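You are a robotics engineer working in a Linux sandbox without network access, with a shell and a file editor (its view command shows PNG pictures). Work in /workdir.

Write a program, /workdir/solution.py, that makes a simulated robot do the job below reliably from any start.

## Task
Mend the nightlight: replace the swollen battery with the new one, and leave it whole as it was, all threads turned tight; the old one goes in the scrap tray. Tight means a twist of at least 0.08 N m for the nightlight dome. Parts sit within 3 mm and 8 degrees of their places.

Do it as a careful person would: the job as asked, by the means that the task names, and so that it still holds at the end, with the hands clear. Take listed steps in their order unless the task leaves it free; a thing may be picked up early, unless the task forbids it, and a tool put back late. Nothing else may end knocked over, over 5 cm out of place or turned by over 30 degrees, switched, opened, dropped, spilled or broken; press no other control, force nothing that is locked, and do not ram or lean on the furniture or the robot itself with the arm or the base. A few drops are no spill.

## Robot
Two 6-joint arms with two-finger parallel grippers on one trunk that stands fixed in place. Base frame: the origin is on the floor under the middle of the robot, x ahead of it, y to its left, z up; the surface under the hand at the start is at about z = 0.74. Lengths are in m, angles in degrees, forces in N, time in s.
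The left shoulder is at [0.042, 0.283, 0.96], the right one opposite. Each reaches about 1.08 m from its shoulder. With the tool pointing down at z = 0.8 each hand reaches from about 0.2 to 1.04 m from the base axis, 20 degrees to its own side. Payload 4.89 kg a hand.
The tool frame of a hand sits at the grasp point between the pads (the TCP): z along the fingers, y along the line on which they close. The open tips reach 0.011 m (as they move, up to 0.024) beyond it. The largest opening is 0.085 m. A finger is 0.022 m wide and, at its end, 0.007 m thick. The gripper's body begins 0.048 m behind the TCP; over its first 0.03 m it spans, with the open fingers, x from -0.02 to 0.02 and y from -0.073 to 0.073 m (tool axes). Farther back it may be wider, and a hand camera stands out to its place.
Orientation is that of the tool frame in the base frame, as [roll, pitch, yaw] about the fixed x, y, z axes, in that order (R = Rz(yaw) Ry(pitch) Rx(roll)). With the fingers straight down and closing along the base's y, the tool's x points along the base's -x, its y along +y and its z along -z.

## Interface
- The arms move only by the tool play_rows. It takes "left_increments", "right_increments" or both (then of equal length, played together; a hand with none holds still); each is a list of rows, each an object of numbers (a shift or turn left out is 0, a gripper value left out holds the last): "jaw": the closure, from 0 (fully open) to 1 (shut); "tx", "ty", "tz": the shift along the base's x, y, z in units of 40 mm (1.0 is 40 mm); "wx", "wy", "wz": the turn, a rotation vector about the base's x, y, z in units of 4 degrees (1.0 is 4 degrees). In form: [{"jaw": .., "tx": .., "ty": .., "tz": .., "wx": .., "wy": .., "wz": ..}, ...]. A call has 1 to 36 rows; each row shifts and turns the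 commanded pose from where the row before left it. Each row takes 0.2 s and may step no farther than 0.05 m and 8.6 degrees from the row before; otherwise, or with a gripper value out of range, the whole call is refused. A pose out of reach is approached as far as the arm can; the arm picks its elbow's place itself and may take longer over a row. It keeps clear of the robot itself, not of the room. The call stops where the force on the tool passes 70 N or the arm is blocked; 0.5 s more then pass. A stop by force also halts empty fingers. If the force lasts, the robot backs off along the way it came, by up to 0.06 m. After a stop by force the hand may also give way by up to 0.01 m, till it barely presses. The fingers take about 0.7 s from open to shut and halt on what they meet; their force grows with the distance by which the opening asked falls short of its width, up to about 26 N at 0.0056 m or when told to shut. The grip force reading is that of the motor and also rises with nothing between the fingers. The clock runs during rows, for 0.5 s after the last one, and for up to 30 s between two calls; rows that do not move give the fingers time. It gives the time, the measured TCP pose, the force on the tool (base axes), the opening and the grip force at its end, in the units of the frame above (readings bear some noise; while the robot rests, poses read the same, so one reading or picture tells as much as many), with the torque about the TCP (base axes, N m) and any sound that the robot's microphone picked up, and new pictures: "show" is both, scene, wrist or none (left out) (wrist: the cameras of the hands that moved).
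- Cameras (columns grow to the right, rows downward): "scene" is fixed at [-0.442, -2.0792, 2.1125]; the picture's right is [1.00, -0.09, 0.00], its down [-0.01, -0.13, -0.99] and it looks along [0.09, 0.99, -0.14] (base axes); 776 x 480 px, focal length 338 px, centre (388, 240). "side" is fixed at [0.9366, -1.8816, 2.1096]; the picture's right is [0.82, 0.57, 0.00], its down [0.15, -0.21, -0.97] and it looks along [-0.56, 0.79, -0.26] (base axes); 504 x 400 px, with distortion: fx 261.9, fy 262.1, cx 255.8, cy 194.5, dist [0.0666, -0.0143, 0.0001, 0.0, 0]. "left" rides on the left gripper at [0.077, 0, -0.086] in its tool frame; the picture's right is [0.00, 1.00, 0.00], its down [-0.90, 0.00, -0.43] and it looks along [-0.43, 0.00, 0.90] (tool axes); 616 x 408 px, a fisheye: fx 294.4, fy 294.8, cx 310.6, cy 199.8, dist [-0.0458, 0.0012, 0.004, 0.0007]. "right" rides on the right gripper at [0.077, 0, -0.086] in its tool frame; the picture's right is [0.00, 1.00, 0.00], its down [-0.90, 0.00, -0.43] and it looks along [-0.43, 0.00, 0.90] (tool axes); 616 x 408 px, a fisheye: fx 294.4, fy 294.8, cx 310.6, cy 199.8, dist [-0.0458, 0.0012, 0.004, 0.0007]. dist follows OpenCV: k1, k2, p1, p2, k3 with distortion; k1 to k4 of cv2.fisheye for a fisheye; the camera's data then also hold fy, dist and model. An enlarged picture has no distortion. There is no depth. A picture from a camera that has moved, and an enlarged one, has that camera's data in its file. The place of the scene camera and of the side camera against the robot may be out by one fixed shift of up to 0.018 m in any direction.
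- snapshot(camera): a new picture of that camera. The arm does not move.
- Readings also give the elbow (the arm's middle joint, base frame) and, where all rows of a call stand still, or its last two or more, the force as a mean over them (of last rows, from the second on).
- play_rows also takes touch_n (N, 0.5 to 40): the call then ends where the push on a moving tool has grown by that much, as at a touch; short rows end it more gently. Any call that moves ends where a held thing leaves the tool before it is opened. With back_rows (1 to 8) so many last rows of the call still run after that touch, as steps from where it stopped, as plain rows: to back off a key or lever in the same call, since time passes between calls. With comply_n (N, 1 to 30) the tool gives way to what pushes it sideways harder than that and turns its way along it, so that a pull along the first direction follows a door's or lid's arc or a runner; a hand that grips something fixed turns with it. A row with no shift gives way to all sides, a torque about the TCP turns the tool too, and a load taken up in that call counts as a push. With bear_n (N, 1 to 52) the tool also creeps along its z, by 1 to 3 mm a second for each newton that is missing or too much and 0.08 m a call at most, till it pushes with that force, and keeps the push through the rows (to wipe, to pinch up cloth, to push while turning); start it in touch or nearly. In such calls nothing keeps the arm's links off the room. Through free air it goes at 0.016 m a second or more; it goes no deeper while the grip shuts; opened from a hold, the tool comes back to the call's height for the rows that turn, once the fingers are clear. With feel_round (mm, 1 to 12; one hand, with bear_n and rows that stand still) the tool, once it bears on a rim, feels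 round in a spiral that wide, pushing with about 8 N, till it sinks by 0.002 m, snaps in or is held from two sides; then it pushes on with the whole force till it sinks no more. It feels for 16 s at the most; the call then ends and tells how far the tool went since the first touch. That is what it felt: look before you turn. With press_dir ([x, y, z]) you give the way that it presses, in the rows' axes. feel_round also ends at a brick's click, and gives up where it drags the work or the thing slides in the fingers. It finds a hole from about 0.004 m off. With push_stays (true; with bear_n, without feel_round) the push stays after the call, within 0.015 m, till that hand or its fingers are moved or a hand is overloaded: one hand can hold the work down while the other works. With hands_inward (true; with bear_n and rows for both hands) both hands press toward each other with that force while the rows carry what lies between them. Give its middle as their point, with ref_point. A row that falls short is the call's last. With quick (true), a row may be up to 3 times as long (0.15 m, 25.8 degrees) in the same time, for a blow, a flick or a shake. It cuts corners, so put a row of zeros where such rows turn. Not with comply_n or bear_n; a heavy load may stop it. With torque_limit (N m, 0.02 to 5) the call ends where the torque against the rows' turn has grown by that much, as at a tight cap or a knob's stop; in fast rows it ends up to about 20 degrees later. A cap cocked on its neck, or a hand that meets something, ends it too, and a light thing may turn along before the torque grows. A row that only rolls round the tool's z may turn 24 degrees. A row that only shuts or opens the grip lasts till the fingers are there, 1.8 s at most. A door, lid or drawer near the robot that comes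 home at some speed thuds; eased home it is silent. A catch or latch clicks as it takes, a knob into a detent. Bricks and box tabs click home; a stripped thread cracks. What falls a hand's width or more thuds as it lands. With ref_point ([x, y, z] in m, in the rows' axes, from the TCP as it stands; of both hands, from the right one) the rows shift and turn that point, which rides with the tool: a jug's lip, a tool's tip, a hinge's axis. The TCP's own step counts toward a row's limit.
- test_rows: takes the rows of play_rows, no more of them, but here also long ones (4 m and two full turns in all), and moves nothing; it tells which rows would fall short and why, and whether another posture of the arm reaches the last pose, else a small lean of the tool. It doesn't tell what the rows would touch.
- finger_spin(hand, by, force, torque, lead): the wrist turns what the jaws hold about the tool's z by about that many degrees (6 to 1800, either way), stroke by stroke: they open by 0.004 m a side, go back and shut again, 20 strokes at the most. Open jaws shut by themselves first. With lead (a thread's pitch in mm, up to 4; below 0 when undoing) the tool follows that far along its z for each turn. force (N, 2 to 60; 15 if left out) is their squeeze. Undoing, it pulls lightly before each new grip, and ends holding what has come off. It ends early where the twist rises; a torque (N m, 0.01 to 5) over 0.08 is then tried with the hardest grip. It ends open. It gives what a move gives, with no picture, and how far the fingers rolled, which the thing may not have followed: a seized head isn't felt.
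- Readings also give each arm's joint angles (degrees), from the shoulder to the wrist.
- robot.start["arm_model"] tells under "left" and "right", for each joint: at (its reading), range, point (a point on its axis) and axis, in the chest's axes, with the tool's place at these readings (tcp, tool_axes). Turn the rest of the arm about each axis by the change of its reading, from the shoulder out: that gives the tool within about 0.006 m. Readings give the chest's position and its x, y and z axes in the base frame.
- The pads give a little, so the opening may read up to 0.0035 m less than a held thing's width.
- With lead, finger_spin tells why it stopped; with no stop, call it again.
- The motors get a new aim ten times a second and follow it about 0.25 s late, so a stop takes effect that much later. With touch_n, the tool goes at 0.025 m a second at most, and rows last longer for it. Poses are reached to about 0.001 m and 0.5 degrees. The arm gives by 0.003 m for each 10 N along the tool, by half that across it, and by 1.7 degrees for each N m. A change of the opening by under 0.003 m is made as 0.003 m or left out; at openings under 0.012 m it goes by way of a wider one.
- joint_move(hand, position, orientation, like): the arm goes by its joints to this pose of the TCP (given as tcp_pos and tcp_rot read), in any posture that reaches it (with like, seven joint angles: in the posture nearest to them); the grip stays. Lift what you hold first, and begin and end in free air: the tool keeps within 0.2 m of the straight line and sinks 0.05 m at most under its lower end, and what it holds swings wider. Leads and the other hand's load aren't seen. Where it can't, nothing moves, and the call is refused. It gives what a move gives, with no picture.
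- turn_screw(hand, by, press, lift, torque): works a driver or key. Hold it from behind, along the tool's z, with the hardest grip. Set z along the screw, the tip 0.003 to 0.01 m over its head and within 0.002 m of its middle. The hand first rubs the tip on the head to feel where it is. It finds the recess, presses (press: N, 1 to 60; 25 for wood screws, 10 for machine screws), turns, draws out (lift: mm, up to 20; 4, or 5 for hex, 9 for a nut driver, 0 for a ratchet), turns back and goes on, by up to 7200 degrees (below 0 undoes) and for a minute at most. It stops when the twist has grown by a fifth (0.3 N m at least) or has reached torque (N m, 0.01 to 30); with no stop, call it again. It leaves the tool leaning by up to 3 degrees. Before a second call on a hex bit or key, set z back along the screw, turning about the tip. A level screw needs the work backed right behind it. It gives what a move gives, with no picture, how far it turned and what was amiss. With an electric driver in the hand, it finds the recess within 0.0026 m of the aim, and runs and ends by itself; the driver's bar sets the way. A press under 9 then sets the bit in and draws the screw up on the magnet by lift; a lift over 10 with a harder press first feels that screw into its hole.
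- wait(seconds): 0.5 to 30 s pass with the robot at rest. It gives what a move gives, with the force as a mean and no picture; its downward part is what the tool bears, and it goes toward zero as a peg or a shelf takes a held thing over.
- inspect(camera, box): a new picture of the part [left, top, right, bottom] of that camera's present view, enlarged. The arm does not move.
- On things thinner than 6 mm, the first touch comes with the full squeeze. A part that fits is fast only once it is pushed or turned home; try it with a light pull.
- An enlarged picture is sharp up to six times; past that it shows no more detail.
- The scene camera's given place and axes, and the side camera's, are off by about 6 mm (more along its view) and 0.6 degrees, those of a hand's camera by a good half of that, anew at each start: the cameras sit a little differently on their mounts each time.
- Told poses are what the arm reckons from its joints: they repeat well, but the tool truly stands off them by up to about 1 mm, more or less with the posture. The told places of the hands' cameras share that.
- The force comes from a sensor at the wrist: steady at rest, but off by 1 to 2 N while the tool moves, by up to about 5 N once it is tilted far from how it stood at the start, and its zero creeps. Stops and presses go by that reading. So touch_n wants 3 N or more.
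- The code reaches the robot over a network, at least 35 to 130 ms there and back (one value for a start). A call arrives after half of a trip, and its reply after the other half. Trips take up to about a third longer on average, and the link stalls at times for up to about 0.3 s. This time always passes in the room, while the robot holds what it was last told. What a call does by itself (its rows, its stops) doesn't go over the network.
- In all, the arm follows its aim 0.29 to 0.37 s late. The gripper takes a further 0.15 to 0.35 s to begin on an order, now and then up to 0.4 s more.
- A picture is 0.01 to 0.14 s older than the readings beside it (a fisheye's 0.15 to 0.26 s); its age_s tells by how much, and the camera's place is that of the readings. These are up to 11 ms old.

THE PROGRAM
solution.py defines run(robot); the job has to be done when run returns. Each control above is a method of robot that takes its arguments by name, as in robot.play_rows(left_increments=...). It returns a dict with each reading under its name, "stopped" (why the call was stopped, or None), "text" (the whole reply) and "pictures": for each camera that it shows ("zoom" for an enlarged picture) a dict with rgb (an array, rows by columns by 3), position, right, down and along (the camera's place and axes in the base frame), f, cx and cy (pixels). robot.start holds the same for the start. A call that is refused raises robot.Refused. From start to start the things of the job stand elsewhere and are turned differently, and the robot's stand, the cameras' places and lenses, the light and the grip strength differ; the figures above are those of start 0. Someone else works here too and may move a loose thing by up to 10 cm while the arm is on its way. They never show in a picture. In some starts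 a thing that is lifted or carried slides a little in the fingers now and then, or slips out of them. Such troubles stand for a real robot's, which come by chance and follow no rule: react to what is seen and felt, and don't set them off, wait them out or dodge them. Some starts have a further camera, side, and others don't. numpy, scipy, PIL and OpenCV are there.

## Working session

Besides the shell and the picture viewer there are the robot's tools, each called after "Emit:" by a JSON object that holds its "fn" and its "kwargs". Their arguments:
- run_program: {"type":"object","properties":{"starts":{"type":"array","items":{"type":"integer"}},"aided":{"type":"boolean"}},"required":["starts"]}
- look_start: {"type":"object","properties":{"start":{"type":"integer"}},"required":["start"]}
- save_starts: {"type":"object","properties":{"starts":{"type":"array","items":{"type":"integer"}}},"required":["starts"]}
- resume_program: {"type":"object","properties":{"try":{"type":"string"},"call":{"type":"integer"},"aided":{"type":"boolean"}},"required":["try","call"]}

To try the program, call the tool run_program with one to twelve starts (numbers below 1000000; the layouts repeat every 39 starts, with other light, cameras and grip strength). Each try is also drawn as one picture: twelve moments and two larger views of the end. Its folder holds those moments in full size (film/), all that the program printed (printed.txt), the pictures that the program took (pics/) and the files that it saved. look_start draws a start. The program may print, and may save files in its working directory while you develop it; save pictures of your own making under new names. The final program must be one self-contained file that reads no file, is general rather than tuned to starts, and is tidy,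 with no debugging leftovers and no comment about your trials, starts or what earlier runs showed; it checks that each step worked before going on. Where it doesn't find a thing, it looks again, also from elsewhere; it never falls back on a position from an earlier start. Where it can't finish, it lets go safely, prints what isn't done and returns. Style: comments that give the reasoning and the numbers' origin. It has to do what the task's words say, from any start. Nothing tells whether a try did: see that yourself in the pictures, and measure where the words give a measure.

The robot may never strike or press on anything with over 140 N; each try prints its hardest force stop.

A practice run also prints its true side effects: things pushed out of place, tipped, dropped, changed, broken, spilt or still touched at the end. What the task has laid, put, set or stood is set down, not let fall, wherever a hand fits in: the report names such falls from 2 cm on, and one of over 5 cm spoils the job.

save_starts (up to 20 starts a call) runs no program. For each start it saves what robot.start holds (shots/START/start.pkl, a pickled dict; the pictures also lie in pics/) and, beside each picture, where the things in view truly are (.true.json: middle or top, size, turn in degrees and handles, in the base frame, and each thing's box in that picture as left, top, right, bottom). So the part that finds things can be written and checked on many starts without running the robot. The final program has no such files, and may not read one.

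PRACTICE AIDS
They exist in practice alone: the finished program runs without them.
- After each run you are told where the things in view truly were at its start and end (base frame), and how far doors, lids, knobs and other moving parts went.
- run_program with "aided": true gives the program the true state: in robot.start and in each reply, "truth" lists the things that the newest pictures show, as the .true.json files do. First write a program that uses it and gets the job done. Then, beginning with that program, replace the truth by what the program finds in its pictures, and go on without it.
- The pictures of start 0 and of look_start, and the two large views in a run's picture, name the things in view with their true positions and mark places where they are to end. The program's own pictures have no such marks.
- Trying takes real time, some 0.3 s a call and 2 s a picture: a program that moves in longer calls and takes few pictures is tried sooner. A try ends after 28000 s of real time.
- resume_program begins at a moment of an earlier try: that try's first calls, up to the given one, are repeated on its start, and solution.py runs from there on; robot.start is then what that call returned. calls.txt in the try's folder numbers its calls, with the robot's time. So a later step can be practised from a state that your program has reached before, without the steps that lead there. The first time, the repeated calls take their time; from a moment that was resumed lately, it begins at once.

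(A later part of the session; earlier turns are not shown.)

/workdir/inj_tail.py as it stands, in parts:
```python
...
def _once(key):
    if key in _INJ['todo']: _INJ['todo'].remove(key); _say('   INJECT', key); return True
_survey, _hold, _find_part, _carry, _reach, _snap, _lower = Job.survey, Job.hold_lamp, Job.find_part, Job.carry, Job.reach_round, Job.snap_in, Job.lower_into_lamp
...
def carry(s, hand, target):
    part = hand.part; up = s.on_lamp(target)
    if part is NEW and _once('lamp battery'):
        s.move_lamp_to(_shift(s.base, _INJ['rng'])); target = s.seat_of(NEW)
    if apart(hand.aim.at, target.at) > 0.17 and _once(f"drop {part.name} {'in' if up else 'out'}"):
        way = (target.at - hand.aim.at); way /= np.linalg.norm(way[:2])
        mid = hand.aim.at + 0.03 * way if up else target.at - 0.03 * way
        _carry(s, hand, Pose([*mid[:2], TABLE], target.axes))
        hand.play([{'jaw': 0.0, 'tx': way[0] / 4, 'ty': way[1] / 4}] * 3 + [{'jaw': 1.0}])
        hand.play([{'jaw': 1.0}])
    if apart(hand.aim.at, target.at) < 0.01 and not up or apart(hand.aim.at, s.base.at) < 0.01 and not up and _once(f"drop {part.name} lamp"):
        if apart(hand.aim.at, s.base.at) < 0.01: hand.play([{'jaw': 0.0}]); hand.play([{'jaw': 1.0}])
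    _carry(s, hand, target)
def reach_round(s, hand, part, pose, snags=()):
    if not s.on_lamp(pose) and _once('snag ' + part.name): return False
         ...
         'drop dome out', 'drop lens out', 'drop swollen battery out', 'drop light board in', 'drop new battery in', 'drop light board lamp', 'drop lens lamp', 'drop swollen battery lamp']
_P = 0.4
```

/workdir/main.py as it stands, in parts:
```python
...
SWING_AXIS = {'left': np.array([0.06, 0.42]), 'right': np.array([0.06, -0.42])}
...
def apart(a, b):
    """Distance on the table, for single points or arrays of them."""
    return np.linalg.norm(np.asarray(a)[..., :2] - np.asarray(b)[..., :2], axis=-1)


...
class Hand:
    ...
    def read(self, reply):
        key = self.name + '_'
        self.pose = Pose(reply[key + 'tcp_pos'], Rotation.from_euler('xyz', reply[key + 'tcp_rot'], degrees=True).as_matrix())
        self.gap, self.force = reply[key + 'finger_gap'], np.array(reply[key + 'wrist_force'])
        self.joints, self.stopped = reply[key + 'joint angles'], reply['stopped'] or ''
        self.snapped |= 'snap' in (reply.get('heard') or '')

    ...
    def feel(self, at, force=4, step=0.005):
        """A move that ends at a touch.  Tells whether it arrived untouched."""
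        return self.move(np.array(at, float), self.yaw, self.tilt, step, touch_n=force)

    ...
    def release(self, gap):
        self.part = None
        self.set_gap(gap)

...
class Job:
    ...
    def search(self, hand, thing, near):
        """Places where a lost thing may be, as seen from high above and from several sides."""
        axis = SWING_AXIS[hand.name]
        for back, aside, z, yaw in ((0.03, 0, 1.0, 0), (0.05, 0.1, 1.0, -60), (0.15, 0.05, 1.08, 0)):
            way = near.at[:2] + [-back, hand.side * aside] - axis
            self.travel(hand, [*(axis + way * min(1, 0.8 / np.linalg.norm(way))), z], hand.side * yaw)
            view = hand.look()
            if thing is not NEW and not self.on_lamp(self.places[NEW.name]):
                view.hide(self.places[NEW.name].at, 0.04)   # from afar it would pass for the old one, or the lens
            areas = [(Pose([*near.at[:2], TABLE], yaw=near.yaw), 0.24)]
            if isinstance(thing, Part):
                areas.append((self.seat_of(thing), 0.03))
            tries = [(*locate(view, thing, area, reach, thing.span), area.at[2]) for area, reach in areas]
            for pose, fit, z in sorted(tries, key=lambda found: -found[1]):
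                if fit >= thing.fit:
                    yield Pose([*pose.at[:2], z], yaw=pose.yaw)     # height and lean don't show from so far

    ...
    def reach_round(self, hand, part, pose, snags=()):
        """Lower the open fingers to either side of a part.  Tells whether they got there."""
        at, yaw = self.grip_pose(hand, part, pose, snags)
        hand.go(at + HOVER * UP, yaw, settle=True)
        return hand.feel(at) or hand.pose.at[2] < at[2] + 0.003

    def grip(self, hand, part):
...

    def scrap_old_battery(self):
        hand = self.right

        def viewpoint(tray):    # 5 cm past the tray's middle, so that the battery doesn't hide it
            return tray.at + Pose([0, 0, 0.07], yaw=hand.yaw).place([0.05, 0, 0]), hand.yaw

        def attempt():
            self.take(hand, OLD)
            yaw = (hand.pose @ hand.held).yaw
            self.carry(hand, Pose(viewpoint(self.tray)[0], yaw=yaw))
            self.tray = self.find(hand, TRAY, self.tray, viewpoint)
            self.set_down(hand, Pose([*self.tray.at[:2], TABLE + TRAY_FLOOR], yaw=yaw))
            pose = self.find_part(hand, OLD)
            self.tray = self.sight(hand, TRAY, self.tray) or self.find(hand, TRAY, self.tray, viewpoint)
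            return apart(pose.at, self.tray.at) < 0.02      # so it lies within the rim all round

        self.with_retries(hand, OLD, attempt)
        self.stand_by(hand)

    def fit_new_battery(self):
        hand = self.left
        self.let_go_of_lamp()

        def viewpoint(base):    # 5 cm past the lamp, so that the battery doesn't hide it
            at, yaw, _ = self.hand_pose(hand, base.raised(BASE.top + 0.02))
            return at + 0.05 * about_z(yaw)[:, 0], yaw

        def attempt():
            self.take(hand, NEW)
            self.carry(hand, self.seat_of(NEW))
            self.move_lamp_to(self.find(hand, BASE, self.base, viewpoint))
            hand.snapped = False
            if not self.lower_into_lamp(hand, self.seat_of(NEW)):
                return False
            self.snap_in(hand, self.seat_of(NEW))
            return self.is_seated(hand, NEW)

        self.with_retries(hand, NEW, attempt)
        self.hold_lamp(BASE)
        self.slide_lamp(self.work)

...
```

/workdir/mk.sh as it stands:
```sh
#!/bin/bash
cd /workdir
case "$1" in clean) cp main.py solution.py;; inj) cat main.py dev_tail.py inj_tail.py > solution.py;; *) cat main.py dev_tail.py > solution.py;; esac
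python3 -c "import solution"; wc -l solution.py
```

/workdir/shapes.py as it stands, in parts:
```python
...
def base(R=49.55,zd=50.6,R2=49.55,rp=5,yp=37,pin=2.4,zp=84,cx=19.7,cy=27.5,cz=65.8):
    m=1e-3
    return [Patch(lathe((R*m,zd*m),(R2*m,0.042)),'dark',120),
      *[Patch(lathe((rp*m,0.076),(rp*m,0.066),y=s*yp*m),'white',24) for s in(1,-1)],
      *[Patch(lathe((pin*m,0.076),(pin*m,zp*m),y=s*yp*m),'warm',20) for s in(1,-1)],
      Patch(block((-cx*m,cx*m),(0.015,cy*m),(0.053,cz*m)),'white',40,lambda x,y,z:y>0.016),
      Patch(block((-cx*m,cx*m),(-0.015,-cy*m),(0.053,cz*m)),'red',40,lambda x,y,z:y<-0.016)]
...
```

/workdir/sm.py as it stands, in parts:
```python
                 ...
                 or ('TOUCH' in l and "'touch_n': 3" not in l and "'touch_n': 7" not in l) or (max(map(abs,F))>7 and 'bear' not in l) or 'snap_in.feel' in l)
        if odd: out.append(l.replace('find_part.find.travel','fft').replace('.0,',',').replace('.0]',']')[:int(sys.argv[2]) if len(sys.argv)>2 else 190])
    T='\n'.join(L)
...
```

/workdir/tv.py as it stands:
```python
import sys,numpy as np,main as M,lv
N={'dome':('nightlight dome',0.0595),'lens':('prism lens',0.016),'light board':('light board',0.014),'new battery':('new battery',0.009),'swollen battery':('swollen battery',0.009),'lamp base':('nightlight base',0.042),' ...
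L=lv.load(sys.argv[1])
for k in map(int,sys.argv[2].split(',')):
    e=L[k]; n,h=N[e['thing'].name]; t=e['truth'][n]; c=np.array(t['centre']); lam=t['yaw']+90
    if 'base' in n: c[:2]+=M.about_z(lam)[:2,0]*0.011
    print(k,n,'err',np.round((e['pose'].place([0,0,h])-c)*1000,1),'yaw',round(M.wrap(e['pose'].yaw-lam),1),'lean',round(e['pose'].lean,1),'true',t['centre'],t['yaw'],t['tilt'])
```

Emit:
{"fn": "run_program", "kwargs": {"starts": [41,43,44,45,48,50], "aided": true}}

```text
start 41: the program ran to its end; ended at 312 s after 149 calls; force stops 0; side effects: none; picture: runs/023_start41/film.png
truly, at the start (base frame, m): nightlight base middle [0.866, 0.052, 0.782], turned -92.0 degrees; prism lens middle [0.877, 0.051, 0.851], turned -92.0 degrees; new battery middle [0.858, 0.269, 0.753], turned -93.0 degrees; light board middle [0.877, 0.051, 0.83], turned -92.0 degrees; nightlight dome middle [0.877, 0.051, 0.842], turned -92.0 degrees; lamp scrap top [0.915, -0.365, 0.744], turned -85.0 degrees; scrap tray middle [0.915, -0.365, 0.746], turned -85.0 degrees; spares tray middle [0.858, 0.269, 0.746], turned -93.0 degrees
truly, at the end (base frame, m): nightlight base middle [0.782, -0.012, 0.782], turned -100.0 degrees; prism lens middle [0.754, -0.34, 0.756], turned -99.0 degrees; new battery middle [0.86, 0.268, 0.753], turned -93.0 degrees; light board middle [0.794, -0.226, 0.754], turned -99.0 degrees; nightlight dome middle [0.794, -0.515, 0.799], turned -90.0 degrees; swollen battery middle [0.914, -0.365, 0.753], turned -101.0 degrees; lamp scrap top [0.915, -0.365, 0.744], turned -85.0 degrees; spares tray middle [0.858, 0.269, 0.746], turned -93.0 degrees; nightlight leaflet middle [1.158, 0.09, 0.873], turned -81.0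 degrees; scrap tray middle [0.915, -0.365, 0.746], turned -85.0 degrees
inject ['tray', 'lamp lamp base', 'lamp battery', 'board']
Stopped: the lamp base is not to be found. Not done: put in the new battery; put back the light board; put back the lens; screw the dome on tight; slide the lamp back.
calls 149 t 311.5

start 43: the program ran to its end; ended at 551 s after 307 calls; force stops 0; side effects: none; picture: runs/023_start43/film.png
truly, at the start (base frame, m): nightlight base middle [0.722, 0.014, 0.782], turned -116.0 degrees; prism lens middle [0.732, 0.009, 0.851], turned -116.0 degrees; new battery middle [0.827, 0.363, 0.753], turned -119.0 degrees; light board middle [0.732, 0.009, 0.83], turned -116.0 degrees; nightlight dome middle [0.732, 0.009, 0.842], turned -116.0 degrees; lamp scrap top [0.787, -0.234, 0.744], turned -114.0 degrees; scrap tray middle [0.787, -0.234, 0.746], turned -114.0 degrees
truly, at the end (base frame, m): nightlight base middle [0.722, 0.013, 0.782], turned -115.0 degrees; prism lens middle [0.731, 0.008, 0.851], turned -115.0 degrees; new battery middle [0.732, 0.009, 0.802], turned -115.0 degrees; light board middle [0.732, 0.009, 0.83], turned -115.0 degrees; nightlight dome middle [0.732, 0.009, 0.842], turned 70.0 degrees; swollen battery middle [0.787, -0.235, 0.753], turned -112.0 degrees; lamp scrap top [0.787, -0.234, 0.744], turned -114.0 degrees; spares tray middle [0.827, 0.363, 0.746], turned -119.0 degrees; scrap tray middle [0.787, -0.234, 0.746], turned -114.0 degrees
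inject ['tray', 'new', 'lamp nightlight', 'board', 'snag lens', 'snag light board', 'drop lens out', 'drop swollen battery out', 'drop swollen battery lamp']
The nightlight is mended.
calls 307 t 550.6

start 44: the program ran to its end; ended at 246 s after 127 calls; force stops 0; side effects: none; picture: runs/023_start44/film.png
truly, at the start (base frame, m): nightlight base middle [0.802, 0.095, 0.782], turned -85.0 degrees; prism lens middle [0.813, 0.096, 0.851], turned -85.0 degrees; new battery middle [0.741, 0.299, 0.753], turned -94.0 degrees; light board middle [0.813, 0.096, 0.83], turned -85.0 degrees; nightlight dome middle [0.813, 0.096, 0.842], turned -85.0 degrees; lamp scrap top [0.832, -0.323, 0.744], turned -117.0 degrees; spares tray middle [0.741, 0.299, 0.746], turned -94.0 degrees; scrap tray middle [0.832, -0.323, 0.746], turned -117.0 degrees
truly, at the end (base frame, m): nightlight base middle [0.697, 0.043, 0.782], turned -100.0 degrees; prism lens middle [0.828, -0.193, 0.756], turned -25.0 degrees; new battery middle [0.741, 0.299, 0.753], turned -94.0 degrees; light board middle [0.74, -0.002, 0.82], turned 173.0 degrees; nightlight dome middle [0.65, -0.34, 0.799], turned 80.0 degrees; swollen battery middle [0.708, 0.041, 0.802], turned -100.0 degrees; lamp scrap top [0.832, -0.323, 0.744], turned -117.0 degrees; spares tray middle [0.741, 0.299, 0.746], turned -94.0 degrees
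inject ['tray', 'new', 'lamp lamp base', 'snag lens', 'snag dome', 'deaf new battery', 'drop lens lamp']
Stopped: the light board is not to be found. Not done: take off the light board; lay the swollen battery in the scrap tray; put in the new battery; put back the light board; put back the lens; screw the dome on tight; slide the lamp back.
calls 127 t 246.0

start 45: the program ran to its end; ended at 548 s after 289 calls; force stops 0; side effects: none; picture: runs/023_start45/film.png
truly, at the start (base frame, m): nightlight base middle [0.726, 0.078, 0.782], turned -121.0 degrees; prism lens middle [0.736, 0.073, 0.851], turned -121.0 degrees; new battery middle [0.729, 0.373, 0.753], turned -62.0 degrees; light board middle [0.736, 0.073, 0.83], turned -121.0 degrees; nightlight dome middle [0.736, 0.073, 0.842], turned -121.0 degrees; lamp scrap top [0.786, -0.245, 0.744], turned -80.0 degrees; scrap tray middle [0.786, -0.245, 0.746], turned -80.0 degrees; spares tray middle [0.729, 0.373, 0.746], turned -62.0 degrees
truly, at the end (base frame, m): nightlight base middle [0.725, 0.076, 0.782], turned -121.0 degrees; prism lens middle [0.734, 0.07, 0.851], turned -121.0 degrees; new battery middle [0.734, 0.07, 0.802], turned -121.0 degrees; light board middle [0.734, 0.07, 0.83], turned -121.0 degrees; nightlight dome middle [0.734, 0.07, 0.842], turned -121.0 degrees; swollen battery middle [0.787, -0.248, 0.753], turned -80.0 degrees; lamp scrap top [0.786, -0.245, 0.744], turned -81.0 degrees; spares tray middle [0.729, 0.373, 0.746], turned -62.0 degrees; scrap tray middle [0.786, -0.245, 0.746], turned -81.0 degrees
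inject ['new', 'snag dome', 'deaf light board', 'drop swollen battery out']
The nightlight is mended.
calls 289 t 547.5

start 48: the program ran to its end; ended at 293 s after 155 calls; force stops 0; side effects: none; picture: runs/023_start48/film.png
truly, at the start (base frame, m): nightlight base middle [0.698, -0.081, 0.782], turned -133.0 degrees; prism lens middle [0.706, -0.089, 0.851], turned -133.0 degrees; new battery middle [0.732, 0.34, 0.753], turned -62.0 degrees; light board middle [0.706, -0.089, 0.83], turned -133.0 degrees; nightlight dome middle [0.706, -0.089, 0.842], turned -133.0 degrees; lamp scrap top [0.82, -0.273, 0.744], turned -86.0 degrees; spares tray middle [0.732, 0.34, 0.746], turned -62.0 degrees; scrap tray middle [0.82, -0.273, 0.746], turned -86.0 degrees; nightlight leaflet middle [1.0, 0.227, 0.873], turned -78.0 degrees
truly, at the end (base frame, m): nightlight base middle [0.702, 0.041, 0.782], turned -100.0 degrees; prism lens middle [0.646, -0.275, 0.756], turned -100.0 degrees; new battery middle [0.732, 0.34, 0.753], turned -62.0 degrees; light board middle [0.71, -0.171, 0.754], turned -100.0 degrees; nightlight dome middle [0.696, -0.445, 0.799], turned 80.0 degrees; swollen battery middle [0.887, -0.2, 0.749], turned -79.0 degrees; lamp scrap top [0.82, -0.273, 0.744], turned -86.0 degrees; scrap tray middle [0.82, -0.273, 0.746], turned -86.0 degrees; spares tray middle [0.732, 0.34, 0.746], turned -62.0 degrees
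truly, parts that move: mailer front wall turns from 90 (shut) to 0 (open) degrees: 0 at the start, 0 to 0 on the way, 0 at the end; mailer right front ear turns from 90 (shut) to 0 (open) degrees: -0 at the start, -0 to -0 on the way, -0 at the end
inject ['tray', 'lamp nightlight', 'lamp lamp base', 'board', 'snag dome', 'deaf light board', 'drop lens out', 'drop swollen battery out', 'drop light board in']
Stopped: the fingers get no grip on the swollen battery. Not done: lay the swollen battery in the scrap tray; put in the new battery; put back the light board; put back the lens; screw the dome on tight; slide the lamp back.
calls 155 t 293.2

start 50: the program ran to its end; ended at 571 s after 319 calls; force stops 0; side effects: none; picture: runs/023_start50/film.png
truly, at the start (base frame, m): nightlight base middle [0.801, 0.063, 0.782], turned -141.0 degrees; prism lens middle [0.808, 0.055, 0.851], turned -141.0 degrees; new battery middle [0.763, 0.383, 0.753], turned -79.0 degrees; light board middle [0.808, 0.055, 0.83], turned -141.0 degrees; nightlight dome middle [0.808, 0.055, 0.842], turned -141.0 degrees; lamp scrap top [0.873, -0.239, 0.744], turned -99.0 degrees; spares tray middle [0.763, 0.383, 0.746], turned -79.0 degrees; scrap tray middle [0.873, -0.239, 0.746], turned -99.0 degrees
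truly, at the end (base frame, m): nightlight base middle [0.8, 0.064, 0.782], turned -141.0 degrees; prism lens middle [0.807, 0.055, 0.851], turned -140.0 degrees; new battery middle [0.807, 0.055, 0.802], turned -141.0 degrees; light board middle [0.807, 0.055, 0.83], turned -141.0 degrees; nightlight dome middle [0.807, 0.055, 0.842], turned -136.0 degrees; swollen battery middle [0.873, -0.239, 0.753], turned -100.0 degrees; lamp scrap top [0.873, -0.239, 0.744], turned -99.0 degrees; spares tray middle [0.763, 0.383, 0.746], turned -79.0 degrees; scrap tray middle [0.873, -0.239, 0.746], turned -99.0 degrees
inject ['lamp lamp base', 'lamp battery', 'snag lens', 'snag light board', 'deaf new battery', 'drop dome out', 'drop light board lamp']
The nightlight is mended.
calls 319 t 570.6
```

```bash
cd /workdir && f(){ sed -n "/INJECT $2/,\$p" runs/023_start$1/log.txt | sed 's/find_part.find.//; s/\.0,/,/g; s/\.0]/]/g; s/scrap_old_battery/scrap/; s/fit_new_battery/fit/' | grep -v "travel.go\|set_gap\|carry.go" | cut -c1-$3 | head -$4; echo; }; f 41 "lamp battery" 150 16; f 44 "drop lens lamp" 170 34; f 48 "drop swollen" 150 22
```

```text
   INJECT lamp battery
   SEE #19 lamp base fit 0.11 LOW at [708.4, -42.7, 740.2] yaw 157.4 lean 0.0 d [-8.6, -34.3, 0.2]
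   SEE #20 lamp base fit 0.24 LOW at [867.9, -71.5, 740] yaw -106.5 lean 0.0 d 
   SEE #21 lamp base fit 0.24 LOW at [807.7, -33.7, 740] yaw -159.2 lean 0.0 d 
   SEE #22 lamp base fit 0.29 LOW at [822.8, -54.5, 740] yaw 140.5 lean 0.0 d 
137 t290 r let_go_safely.go  [639.4, -419.8, 1019.2] g76.1 F[0, -0, 0]
144 t304 l let_go_safely.set_down.feel {'touch_n': 4} [859.8, 269, 781.2] g34.1 F[0, -0, -0]
145 t306 l let_go_safely.set_down.feel {'touch_n': 3} [859.7, 269, 771.3] g34.1 F[0, 0, 1] TOUCH
147 t308 l let_go_safely.set_down.go  [859.7, 268.9, 820.8] g55.9 F[0, 0, -0]
149 t312 l let_go_safely.go  [859.6, 269.1, 950.7] g76.1 F[0, 0, -0]

   INJECT drop lens lamp
62 t144 r park.set_down.carry  [708.6, 41.5, 872.8] g84.8 F[-0, 0, -0]
63 t146 r park.set_down.carry  [708.6, 41.6, 872.9] g50.1 F[-1, -0, 1]
   SEE #10 lens fit 0.38 LOW at [747.8, -106.9, 762.6] yaw -6.0 lean 18.6 d [-13.5, -54.3, 22.6]
   SEE #11 lens fit 1.00 at [751.4, -108.2, 753] yaw -1.3 lean 10.8 d 
   SEE #12 lens fit 0.17 LOW at [701.9, 35.6, 835] yaw -5.0 lean 0.0 d [-8.1, -4.4, 0]
   SEE #13 lens fit 0.34 LOW at [762, -100, 740.1] yaw -6.3 lean 0.0 d [10.6, 8.2, 0.1]
   SEE #14 lens fit 1.00 at [753.6, -102.6, 750.5] yaw -0.9 lean 12.1 d 
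   SEE #15 lens fit 0.14 LOW at [733.7, 35, 835] yaw -1.1 lean 0.0 d [23.7, -5, 0]
   SEE #16 lens fit 0.37 LOW at [762.1, -100.6, 740.1] yaw -9.1 lean 0.0 d [8.5, 1.9, 0.1]
   SEE #17 lens fit 1.00 at [754.3, -107.5, 749.3] yaw -1.5 lean 14.1 d 
   SEE #18 lens fit 0.16 LOW at [682.6, 32.7, 835] yaw -4.2 lean 0.0 d [-27.4, -7.3, 0]
   SEE #19 lens fit 0.43 at [761.9, -109, 740.1] yaw 4.3 lean 0.0 d [7.6, -1.5, 0.1]
   INJECT snag lens
88 t183 r park.take.grip.go  [754.2, -108, 810.8] g77.6 F[-1, -0, 0]
   SEE #20 lens fit 0.45 at [761.6, -97.8, 741.3] yaw 15.3 lean 17.5 d [-0.3, 11.1, 1.2]
92 t187 r park.take.grip.reach_round.reach_round.go  [755.6, -100.4, 811.7] g77.6 F[-0, -0, -0]
93 t190 r park.take.grip.reach_round.reach_round.feel {'touch_n': 4} [756.1, -100, 767.7] g77.6 F[0, 0, 0] TOUCH
95 t192 r park.take.grip.go  [755.6, -99.8, 812.6] g77.6 F[-1, -0, -1]
   SEE #21 lens fit 0.42 at [759.3, -98.2, 741.5] yaw 7.9 lean 0.0 d [-2.3, -0.4, 0.2]
99 t197 r park.take.grip.reach_round.reach_round.go  [758.7, -98.8, 812.8] g77.6 F[-1, 0, 1]
100 t200 r park.take.grip.reach_round.reach_round.feel {'touch_n': 4} [759.2, -98.4, 763.7] g77.6 F[-1, 0, 0]
   SEE #22 lens fit 0.39 LOW at [749, -109.6, 756.5] yaw 14.9 lean 14.9 d [-10.3, -11.3, 15]
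103 t204 r park.take.feel {'touch_n': 20} [758.8, -98.1, 779.9] g51.6 F[-1, -0, -1]
106 t209 r park.set_down.feel {'touch_n': 4} [834.6, -185.6, 773.1] g51.6 F[-1, 1, 0]
107 t211 r park.set_down.feel {'touch_n': 3} [834.6, -185.5, 764] g51.6 F[-1, -0, 1] TOUCH
109 t214 r park.set_down.go  [834.7, -185.5, 811.8] g77.6 F[-0, 0, -0]
110 t215 l park.check_hold  [638.1, 53.3, 766.1] g43.9 F[-2, -1, 0]
   SEE #23 light board fit 0.15 LOW at [703.3, 27.5, 813.9] yaw -41.2 lean 4.1 d [-6.7, -12.5, -2.1]
   SEE #24 light board fit 0.38 LOW at [758.6, -14.7, 740] yaw -61.8 lean 0.0 d 
   SEE #25 light board fit 0.25 LOW at [689.7, 36.7, 814.6] yaw 19.5 lean 4.7 d [-20.3, -3.3, -1.4]
   SEE #26 light board fit 0.39 LOW at [761.2, 16.7, 740] yaw -71.8 lean 0.0 d 
   SEE #27 light board fit 0.26 LOW at [700, 22.5, 816.1] yaw -64.0 lean 0.0 d [-10, -17.5, 0.1]
   SEE #28 light board fit 0.49 LOW at [776.9, -6.1, 737.1] yaw -95.5 lean 12.4 d 

   INJECT drop swollen battery out
111 t233 r scrap.carry  [909.9, -222.2, 808.5] g0.0 F[0, 0, -0]
   SEE #17 swollen battery fit 0.69 at [885.9, -198.2, 739.6] yaw 11.3 lean 0.0 d [-24.1, 23.9, -0.4]
   SEE #18 swollen battery fit 0.78 at [886.2, -197.7, 738.9] yaw 11.2 lean 0.0 d [0.3, 0.5, -0.7]
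117 t240 r scrap.take.grip.reach_round.reach_round.go  [886.1, -197.6, 816.3] g56.0 F[-0, 0, -1]
118 t243 r scrap.take.grip.reach_round.reach_round.feel {'touch_n': 4} [886.1, -197.9, 771.9] g56.4 F[-1, 0, 1] TOUCH
120 t245 r scrap.take.grip.go  [886, -198.1, 815.9] g56.0 F[-0, 0, -0]
   SEE #19 swollen battery fit 0.78 at [886.2, -197.6, 738.8] yaw 11.3 lean 0.0 d [-0, 0.1, -0.1]
124 t250 r scrap.take.grip.reach_round.reach_round.go  [886.2, -198, 815.9] g56.0 F[0, 1, -0]
125 t252 r scrap.take.grip.reach_round.reach_round.feel {'touch_n': 4} [886.5, -197.6, 772] g56.4 F[0, -0, 1] TOUCH
127 t255 r scrap.take.grip.go  [886.1, -197.8, 816.3] g56.0 F[-0, 0, -0]
   SEE #20 swollen battery fit 0.79 at [886.1, -197.6, 739] yaw 11.2 lean 0.0 d [-0, -0, 0.2]
131 t259 r scrap.take.grip.reach_round.reach_round.go  [886.3, -197.8, 816.1] g56.0 F[-1, -0, -1]
132 t262 r scrap.take.grip.reach_round.reach_round.feel {'touch_n': 4} [886.6, -197.9, 772.1] g56.4 F[-0, 1, 1] TOUCH
134 t264 r scrap.take.grip.go  [886.1, -198.5, 816] g56.0 F[-0, -0, -1]
   SEE #21 swollen battery fit 0.79 at [886.2, -197.5, 738.8] yaw 11.2 lean 0.0 d [0.1, 0.1, -0.1]
138 t268 r scrap.take.grip.reach_round.reach_round.go  [886.2, -198.1, 816.1] g56.0 F[0, 0, -1]
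139 t271 r scrap.take.grip.reach_round.reach_round.feel {'touch_n': 4} [886, -198, 772.1] g56.4 F[-0, 0, 1] TOUCH
141 t274 r scrap.take.grip.go  [886.4, -197.9, 816.4] g56.0 F[-0, 0, -1]
   SEE #22 swollen battery fit 0.78 at [886.3, -197.5, 738.8] yaw 11.2 lean 0.0 d [0.1, 0, -0.1]
145 t278 r scrap.take.grip.reach_round.reach_round.go  [886.4, -197.7, 816.4] g56.0 F[1, 0, -1]
146 t281 r scrap.take.grip.reach_round.reach_round.feel {'touch_n': 4} [885.9, -197.9, 772.1] g56.0 F[0, 0, 1] TOUCH
```

```bash
cd /workdir && python3 lv.py 023_start41 19,20,21,22 380 && cp v/a.png v/b1.png && python3 lv.py 023_start44 10,13,22,23 380 && cp v/a.png v/b2.png && python3 lv.py 023_start48 16,17,18,19 380 && python3 -c "
import cv2,numpy as np
cv2.imwrite('v/a.png',np.vstack([cv2.imread(f'v/{n}.png') for n in ('b1','b2','a')]))"; python3 tv.py 023_start44 10,13,22,23; python3 tv.py 023_start48 17; sed -n '/INJECT drop lens lamp/,/SEE #10/p' runs/023_start44/log.txt | cut -c1-200
```

```text
10 prism lens err [ 2.   1.  21.8] yaw -90.0 lean 18.6 true [0.75, -0.105, 0.756] -6.0 180
13 prism lens err [12.   5.   0.1] yaw -90.3 lean 0.0 true [0.75, -0.105, 0.756] -6.0 180
22 prism lens err [ 1.5 -1.3 16. ] yaw -69.1 lean 14.9 true [0.75, -0.105, 0.756] -6.0 180
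23 light board err [-36.8  30.5   7.9] yaw 55.8 lean 4.1 true [0.74, -0.002, 0.82] 173.0 22
17 swollen battery err [-1.1  1.8 -0.4] yaw 0.3 lean 0.0 true [0.887, -0.2, 0.749] -79.0 0
   INJECT drop lens lamp
62 t144 r park.set_down.carry  [708.6, 41.5, 872.8] g84.8 F[-0.0, 0.0, -0.0]
63 t146 r park.set_down.carry  [708.6, 41.6, 872.9] g50.1 F[-1.0, -0.0, 1.0]
64 t147 r park.set_down.carry.carry.go  [708.7, 41.6, 879.1] g50.1 F[-1.0, 0.0, -0.0]
65 t148 r park.set_down.carry.carry.go  [761.3, -52.8, 879.1] g8.5 F[-0.0, 0.0, 0.0] heard: pop stopped in row 5 (right hand): the held thing left the tool; the commanded pose is now the measured one
66 t150 r park.take.grip.find_part.find_part.set_gap  [761.6, -53.3, 879.0] g77.6 F[-1.0, 0.0, 0.0]
67 t154 r park.take.grip.find_part.find_part.find.travel.go  [761.4, -52.8, 813.8] g78.4 F[-1.0, 1.0, 4.0]
68 t156 r park.take.grip.find_part.find_part.find.travel.go  [761.9, -52.2, 812.3] g79.2 F[-2.0, 0.0, 8.0]
   SEE #10 lens fit 0.38 LOW at [747.8, -106.9, 762.6] yaw -6.0 lean 18.6 d [-13.5, -54.3, 22.6]
```

View /workdir/v/a.png

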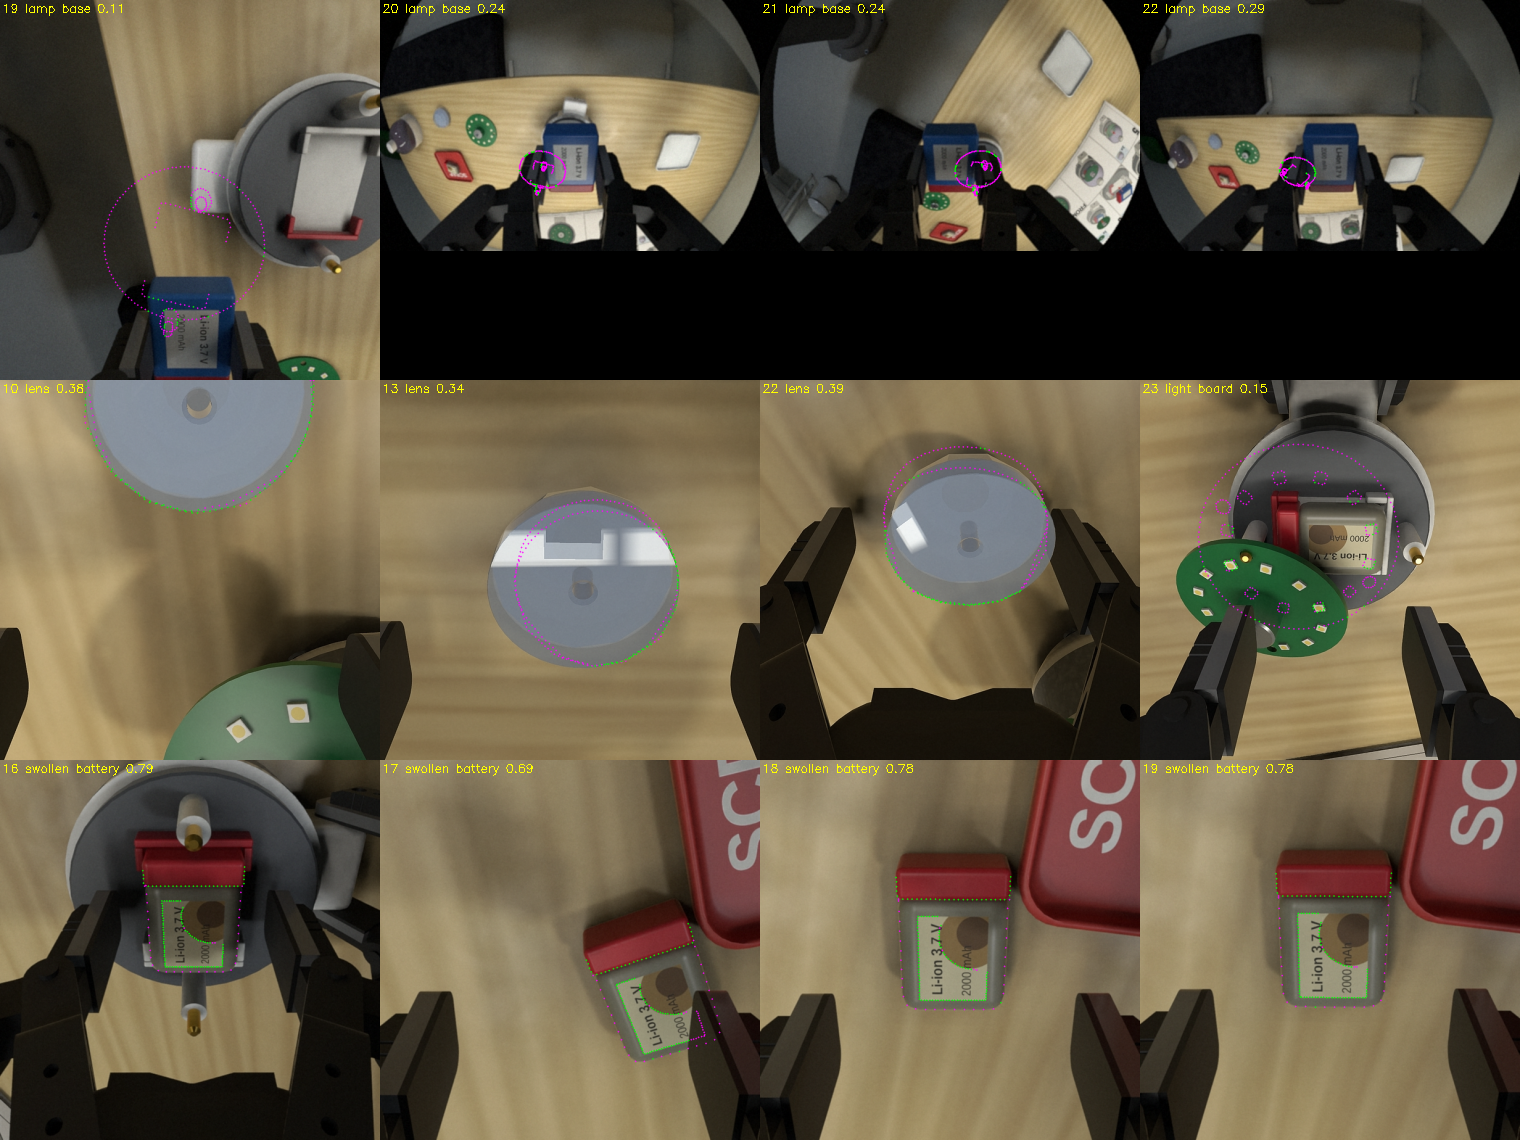

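```bash
cd /workdir && python3 - <<'E'
s=open('main.py').read()
def rep(old,new):
    global s
    assert s.count(old)==1,(s.count(old),old)
    s=s.replace(old,new)
rep('''        """Places where a lost thing may be, as seen from high above and from several sides."""
        axis = SWING_AXIS[hand.name]
        for back, aside, z, yaw in ((0.03, 0, 1.0, 0), (0.05, 0.1, 1.0, -60), (0.15, 0.05, 1.08, 0)):
''','''        """Places where a lost thing may be, as seen from high above and from several sides.  The tilt swings
        the fingers, and what they hold, out of the view of the 0.1 round `near`."""
        axis = SWING_AXIS[hand.name]
        for back, aside, z, yaw, tilt in ((0.02, 0, 1.0, 0, 12), (0.02, 0.05, 1.0, -60, 12), (0.15, 0.05, 1.08, 0, 20)):
''')
rep("z], hand.side * yaw)\n","z], hand.side * yaw, tilt)\n")
rep('''        return hand.feel(at) or hand.pose.at[2] < at[2] + 0.003
''','''        # Where a finger keeps landing on something low, such as a tray's rim, a shallower grip has to do.
        return hand.feel(at) or hand.pose.at[2] < at[2] + 0.003 + 0.002 * len(snags)
''')
open('main.py','w').write(s)
s=open('inj_tail.py').read()
a=s.index("    if apart(hand.aim.at, target.at) < 0.01 and not up"); b=s.index("    _carry(s, hand, target)\ndef reach")
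s=s[:a]+'''    if apart(hand.aim.at, s.base.at) < 0.01 and not up and _once(f"drop {part.name} lamp"):
        hand.release(part.opening); raise Dropped
'''+s[b:]
s=s.replace("_P = 0.4","_P = 0.4\n_MENU += ['lamp battery', 'drop lens lamp', 'drop lens in', 'drop dome in', 'drop dome lamp']")
open('inj_tail.py','w').write(s)
E
./mk.sh inj; python3 sm.py 023_start43 130 30 | grep -v "travel.go"; python3 sm.py 023_start45 150 30| grep -v "travel.go";  python3 sm.py 023_start50 150 40| grep -v "travel.go"
```

```text
1178 solution.py
== runs/023_start43 calls 307 snaps 2 grips 10 spins 2
      INJECT tray
      INJECT new
      INJECT lamp nightlight
      SEE #3 nightlight fit 0.17 LOW at [686.4, 25.7, 740] yaw 160.8 lean 0.0 d [12.5, -20.5, 0]
      INJECT drop lens out
      SEE #10 lens fit 0.65 at [646.4, -278.8, 739.9] yaw -9.2 lean 0.0 d [1.6, 11.7, -0.1]
      INJECT snag lens
      INJECT drop swollen battery out
      SEE #17 swollen battery fit 0.80 at [809.9, -122.6, 739.3] yaw -21.9 lean 0.0 d [-6.3, 8.4, -0.7]
      SEE #19 scrap tray fit 0.41 at [792.6, -221.7, 741.9] yaw -24.0 lean 0.0 d [-14.3, -40.9, 1.9]
      SEE #20 scrap tray fit 0.78 at [787.2, -234.4, 741.4] yaw -24.0 lean 0.0 d [-5.4, -12.7, -0.5]
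      SEE #24 new battery fit 0.22 LOW at [848.4, 311.8, 744] yaw 60.7 lean 0.0 d [-25.8, 4.4, 0]
      SEE #26 new battery fit 0.39 LOW at [716.6, 43.7, 793] yaw -13.5 lean 0.0 d [6.6, 3.7, -0]
      SEE #27 new battery fit 0.90 at [825.8, 362.3, 743.4] yaw -29.0 lean 0.2 d [-0.7, -0.1, 3.4]
      INJECT board
      SEE #35 light board fit 0.11 LOW at [699.1, -116.4, 740] yaw -69.8 lean 2.9 d [-0.3, -3.6, 0]
      SEE #37 light board fit 0.19 LOW at [688.8, 22, 816] yaw -45.2 lean 0.0 d [-21.2, -16.8, -0]
      INJECT snag light board
      SEE #41 light board fit 0.78 at [709.5, 39.8, 835.4] yaw -6.6 lean 0.5 d [0.2, 0, -3.9]
== runs/023_start45 calls 289 snaps 2 grips 9 spins 2
      INJECT new
      INJECT drop swollen battery out
      SEE #12 swollen battery fit 0.38 LOW at [813.9, -173.8, 737.1] yaw 105.2 lean 10.4 d [18.6, 23.1, -2.9]
      SEE #14 swollen battery fit 0.40 LOW at [700, 51.7, 793] yaw -171.9 lean 0.0 d [-10, 11.7, -0]
      SEE #15 swollen battery fit 0.82 at [814.1, -164.9, 746.7] yaw 9.8 lean 19.3 d [-1.3, -3.9, 6.7]
      SEE #16 swollen battery fit 0.86 at [814.1, -165.4, 747.3] yaw 9.8 lean 19.8 d [0.1, -0.5, 0.6]
      SEE #20 new battery fit 0.25 LOW at [738.2, 436.6, 741] yaw -152.5 lean 2.7 d [13.8, -27.8, -3]
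      SEE #22 new battery fit 0.33 LOW at [697.2, 44.9, 793] yaw -73.9 lean 0.0 d [-12.8, 4.9, -0]
      SEE #23 new battery fit 0.91 at [728.8, 372.3, 744.5] yaw 27.6 lean 0.2 d [-2.2, 4.1, 4.5]
      INJECT deaf light board
   200 t378 r put_back.snap_in.snap_in.feel {'touch_n': 4} [708.6, 38.9, 844.1] g29.6 F[1, 0, 2] TOUCH
   203 t382 r put_back.snap_in.snap_in.bear.bear  [708.5, 38.6, 843.6] g29.6 F[0, 0, 1] stopped in row 2 (right hand): the held thing left the tool; the 
      INJECT snag dome
== runs/023_start50 calls 319 snaps 2 grips 11 spins 2
      INJECT drop dome out
      SEE #6 dome fit 0.80 at [749.2, -431.9, 739.1] yaw -9.9 lean 0.0 d [-0, 18.5, -0.9]
   68 t167 r park.set_down.carry.carry.go  [709.3, -228.5, 803.5] g0.0 F[-1, -1, 0] stopped in row 6 (right hand): the held thing left the tool; the comm
      SEE #11 lens fit 0.00 LOW at [734.3, -224.3, 740] yaw -7.2 lean 0.0 d [25, 4.2, 0]
      SEE #13 lens fit 0.34 LOW at [746.9, 3.3, 835] yaw -23.7 lean 0.0 d [-8.1, -36.7, -0]
      INJECT snag lens
      INJECT drop light board lamp
      INJECT lamp battery
      SEE #28 lamp base fit 0.14 LOW at [726.4, 63.9, 740] yaw 111.9 lean 0.0 d [-2.2, -21.2, -0]
      SEE #31 new battery fit 0.83 at [754.6, 41.5, 835.9] yaw -9.5 lean 0.1 d [0.4, -0.1, -3.6]
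      INJECT deaf new battery
   185 t338 l fit_new_battery.snap_in.snap_in.feel {'touch_n': 4} [754.1, 42, 836.8] g0.0 F[0, 0, 1] TOUCH
      INJECT lamp lamp base
      SEE #34 lamp base fit 0.14 LOW at [768.7, 114.3, 740] yaw 160.0 lean 0.0 d [-22.5, -15.3, -0]
      INJECT snag light board
```

```bash
cd /workdir && ./mk.sh
```

```text
1125 solution.py
```

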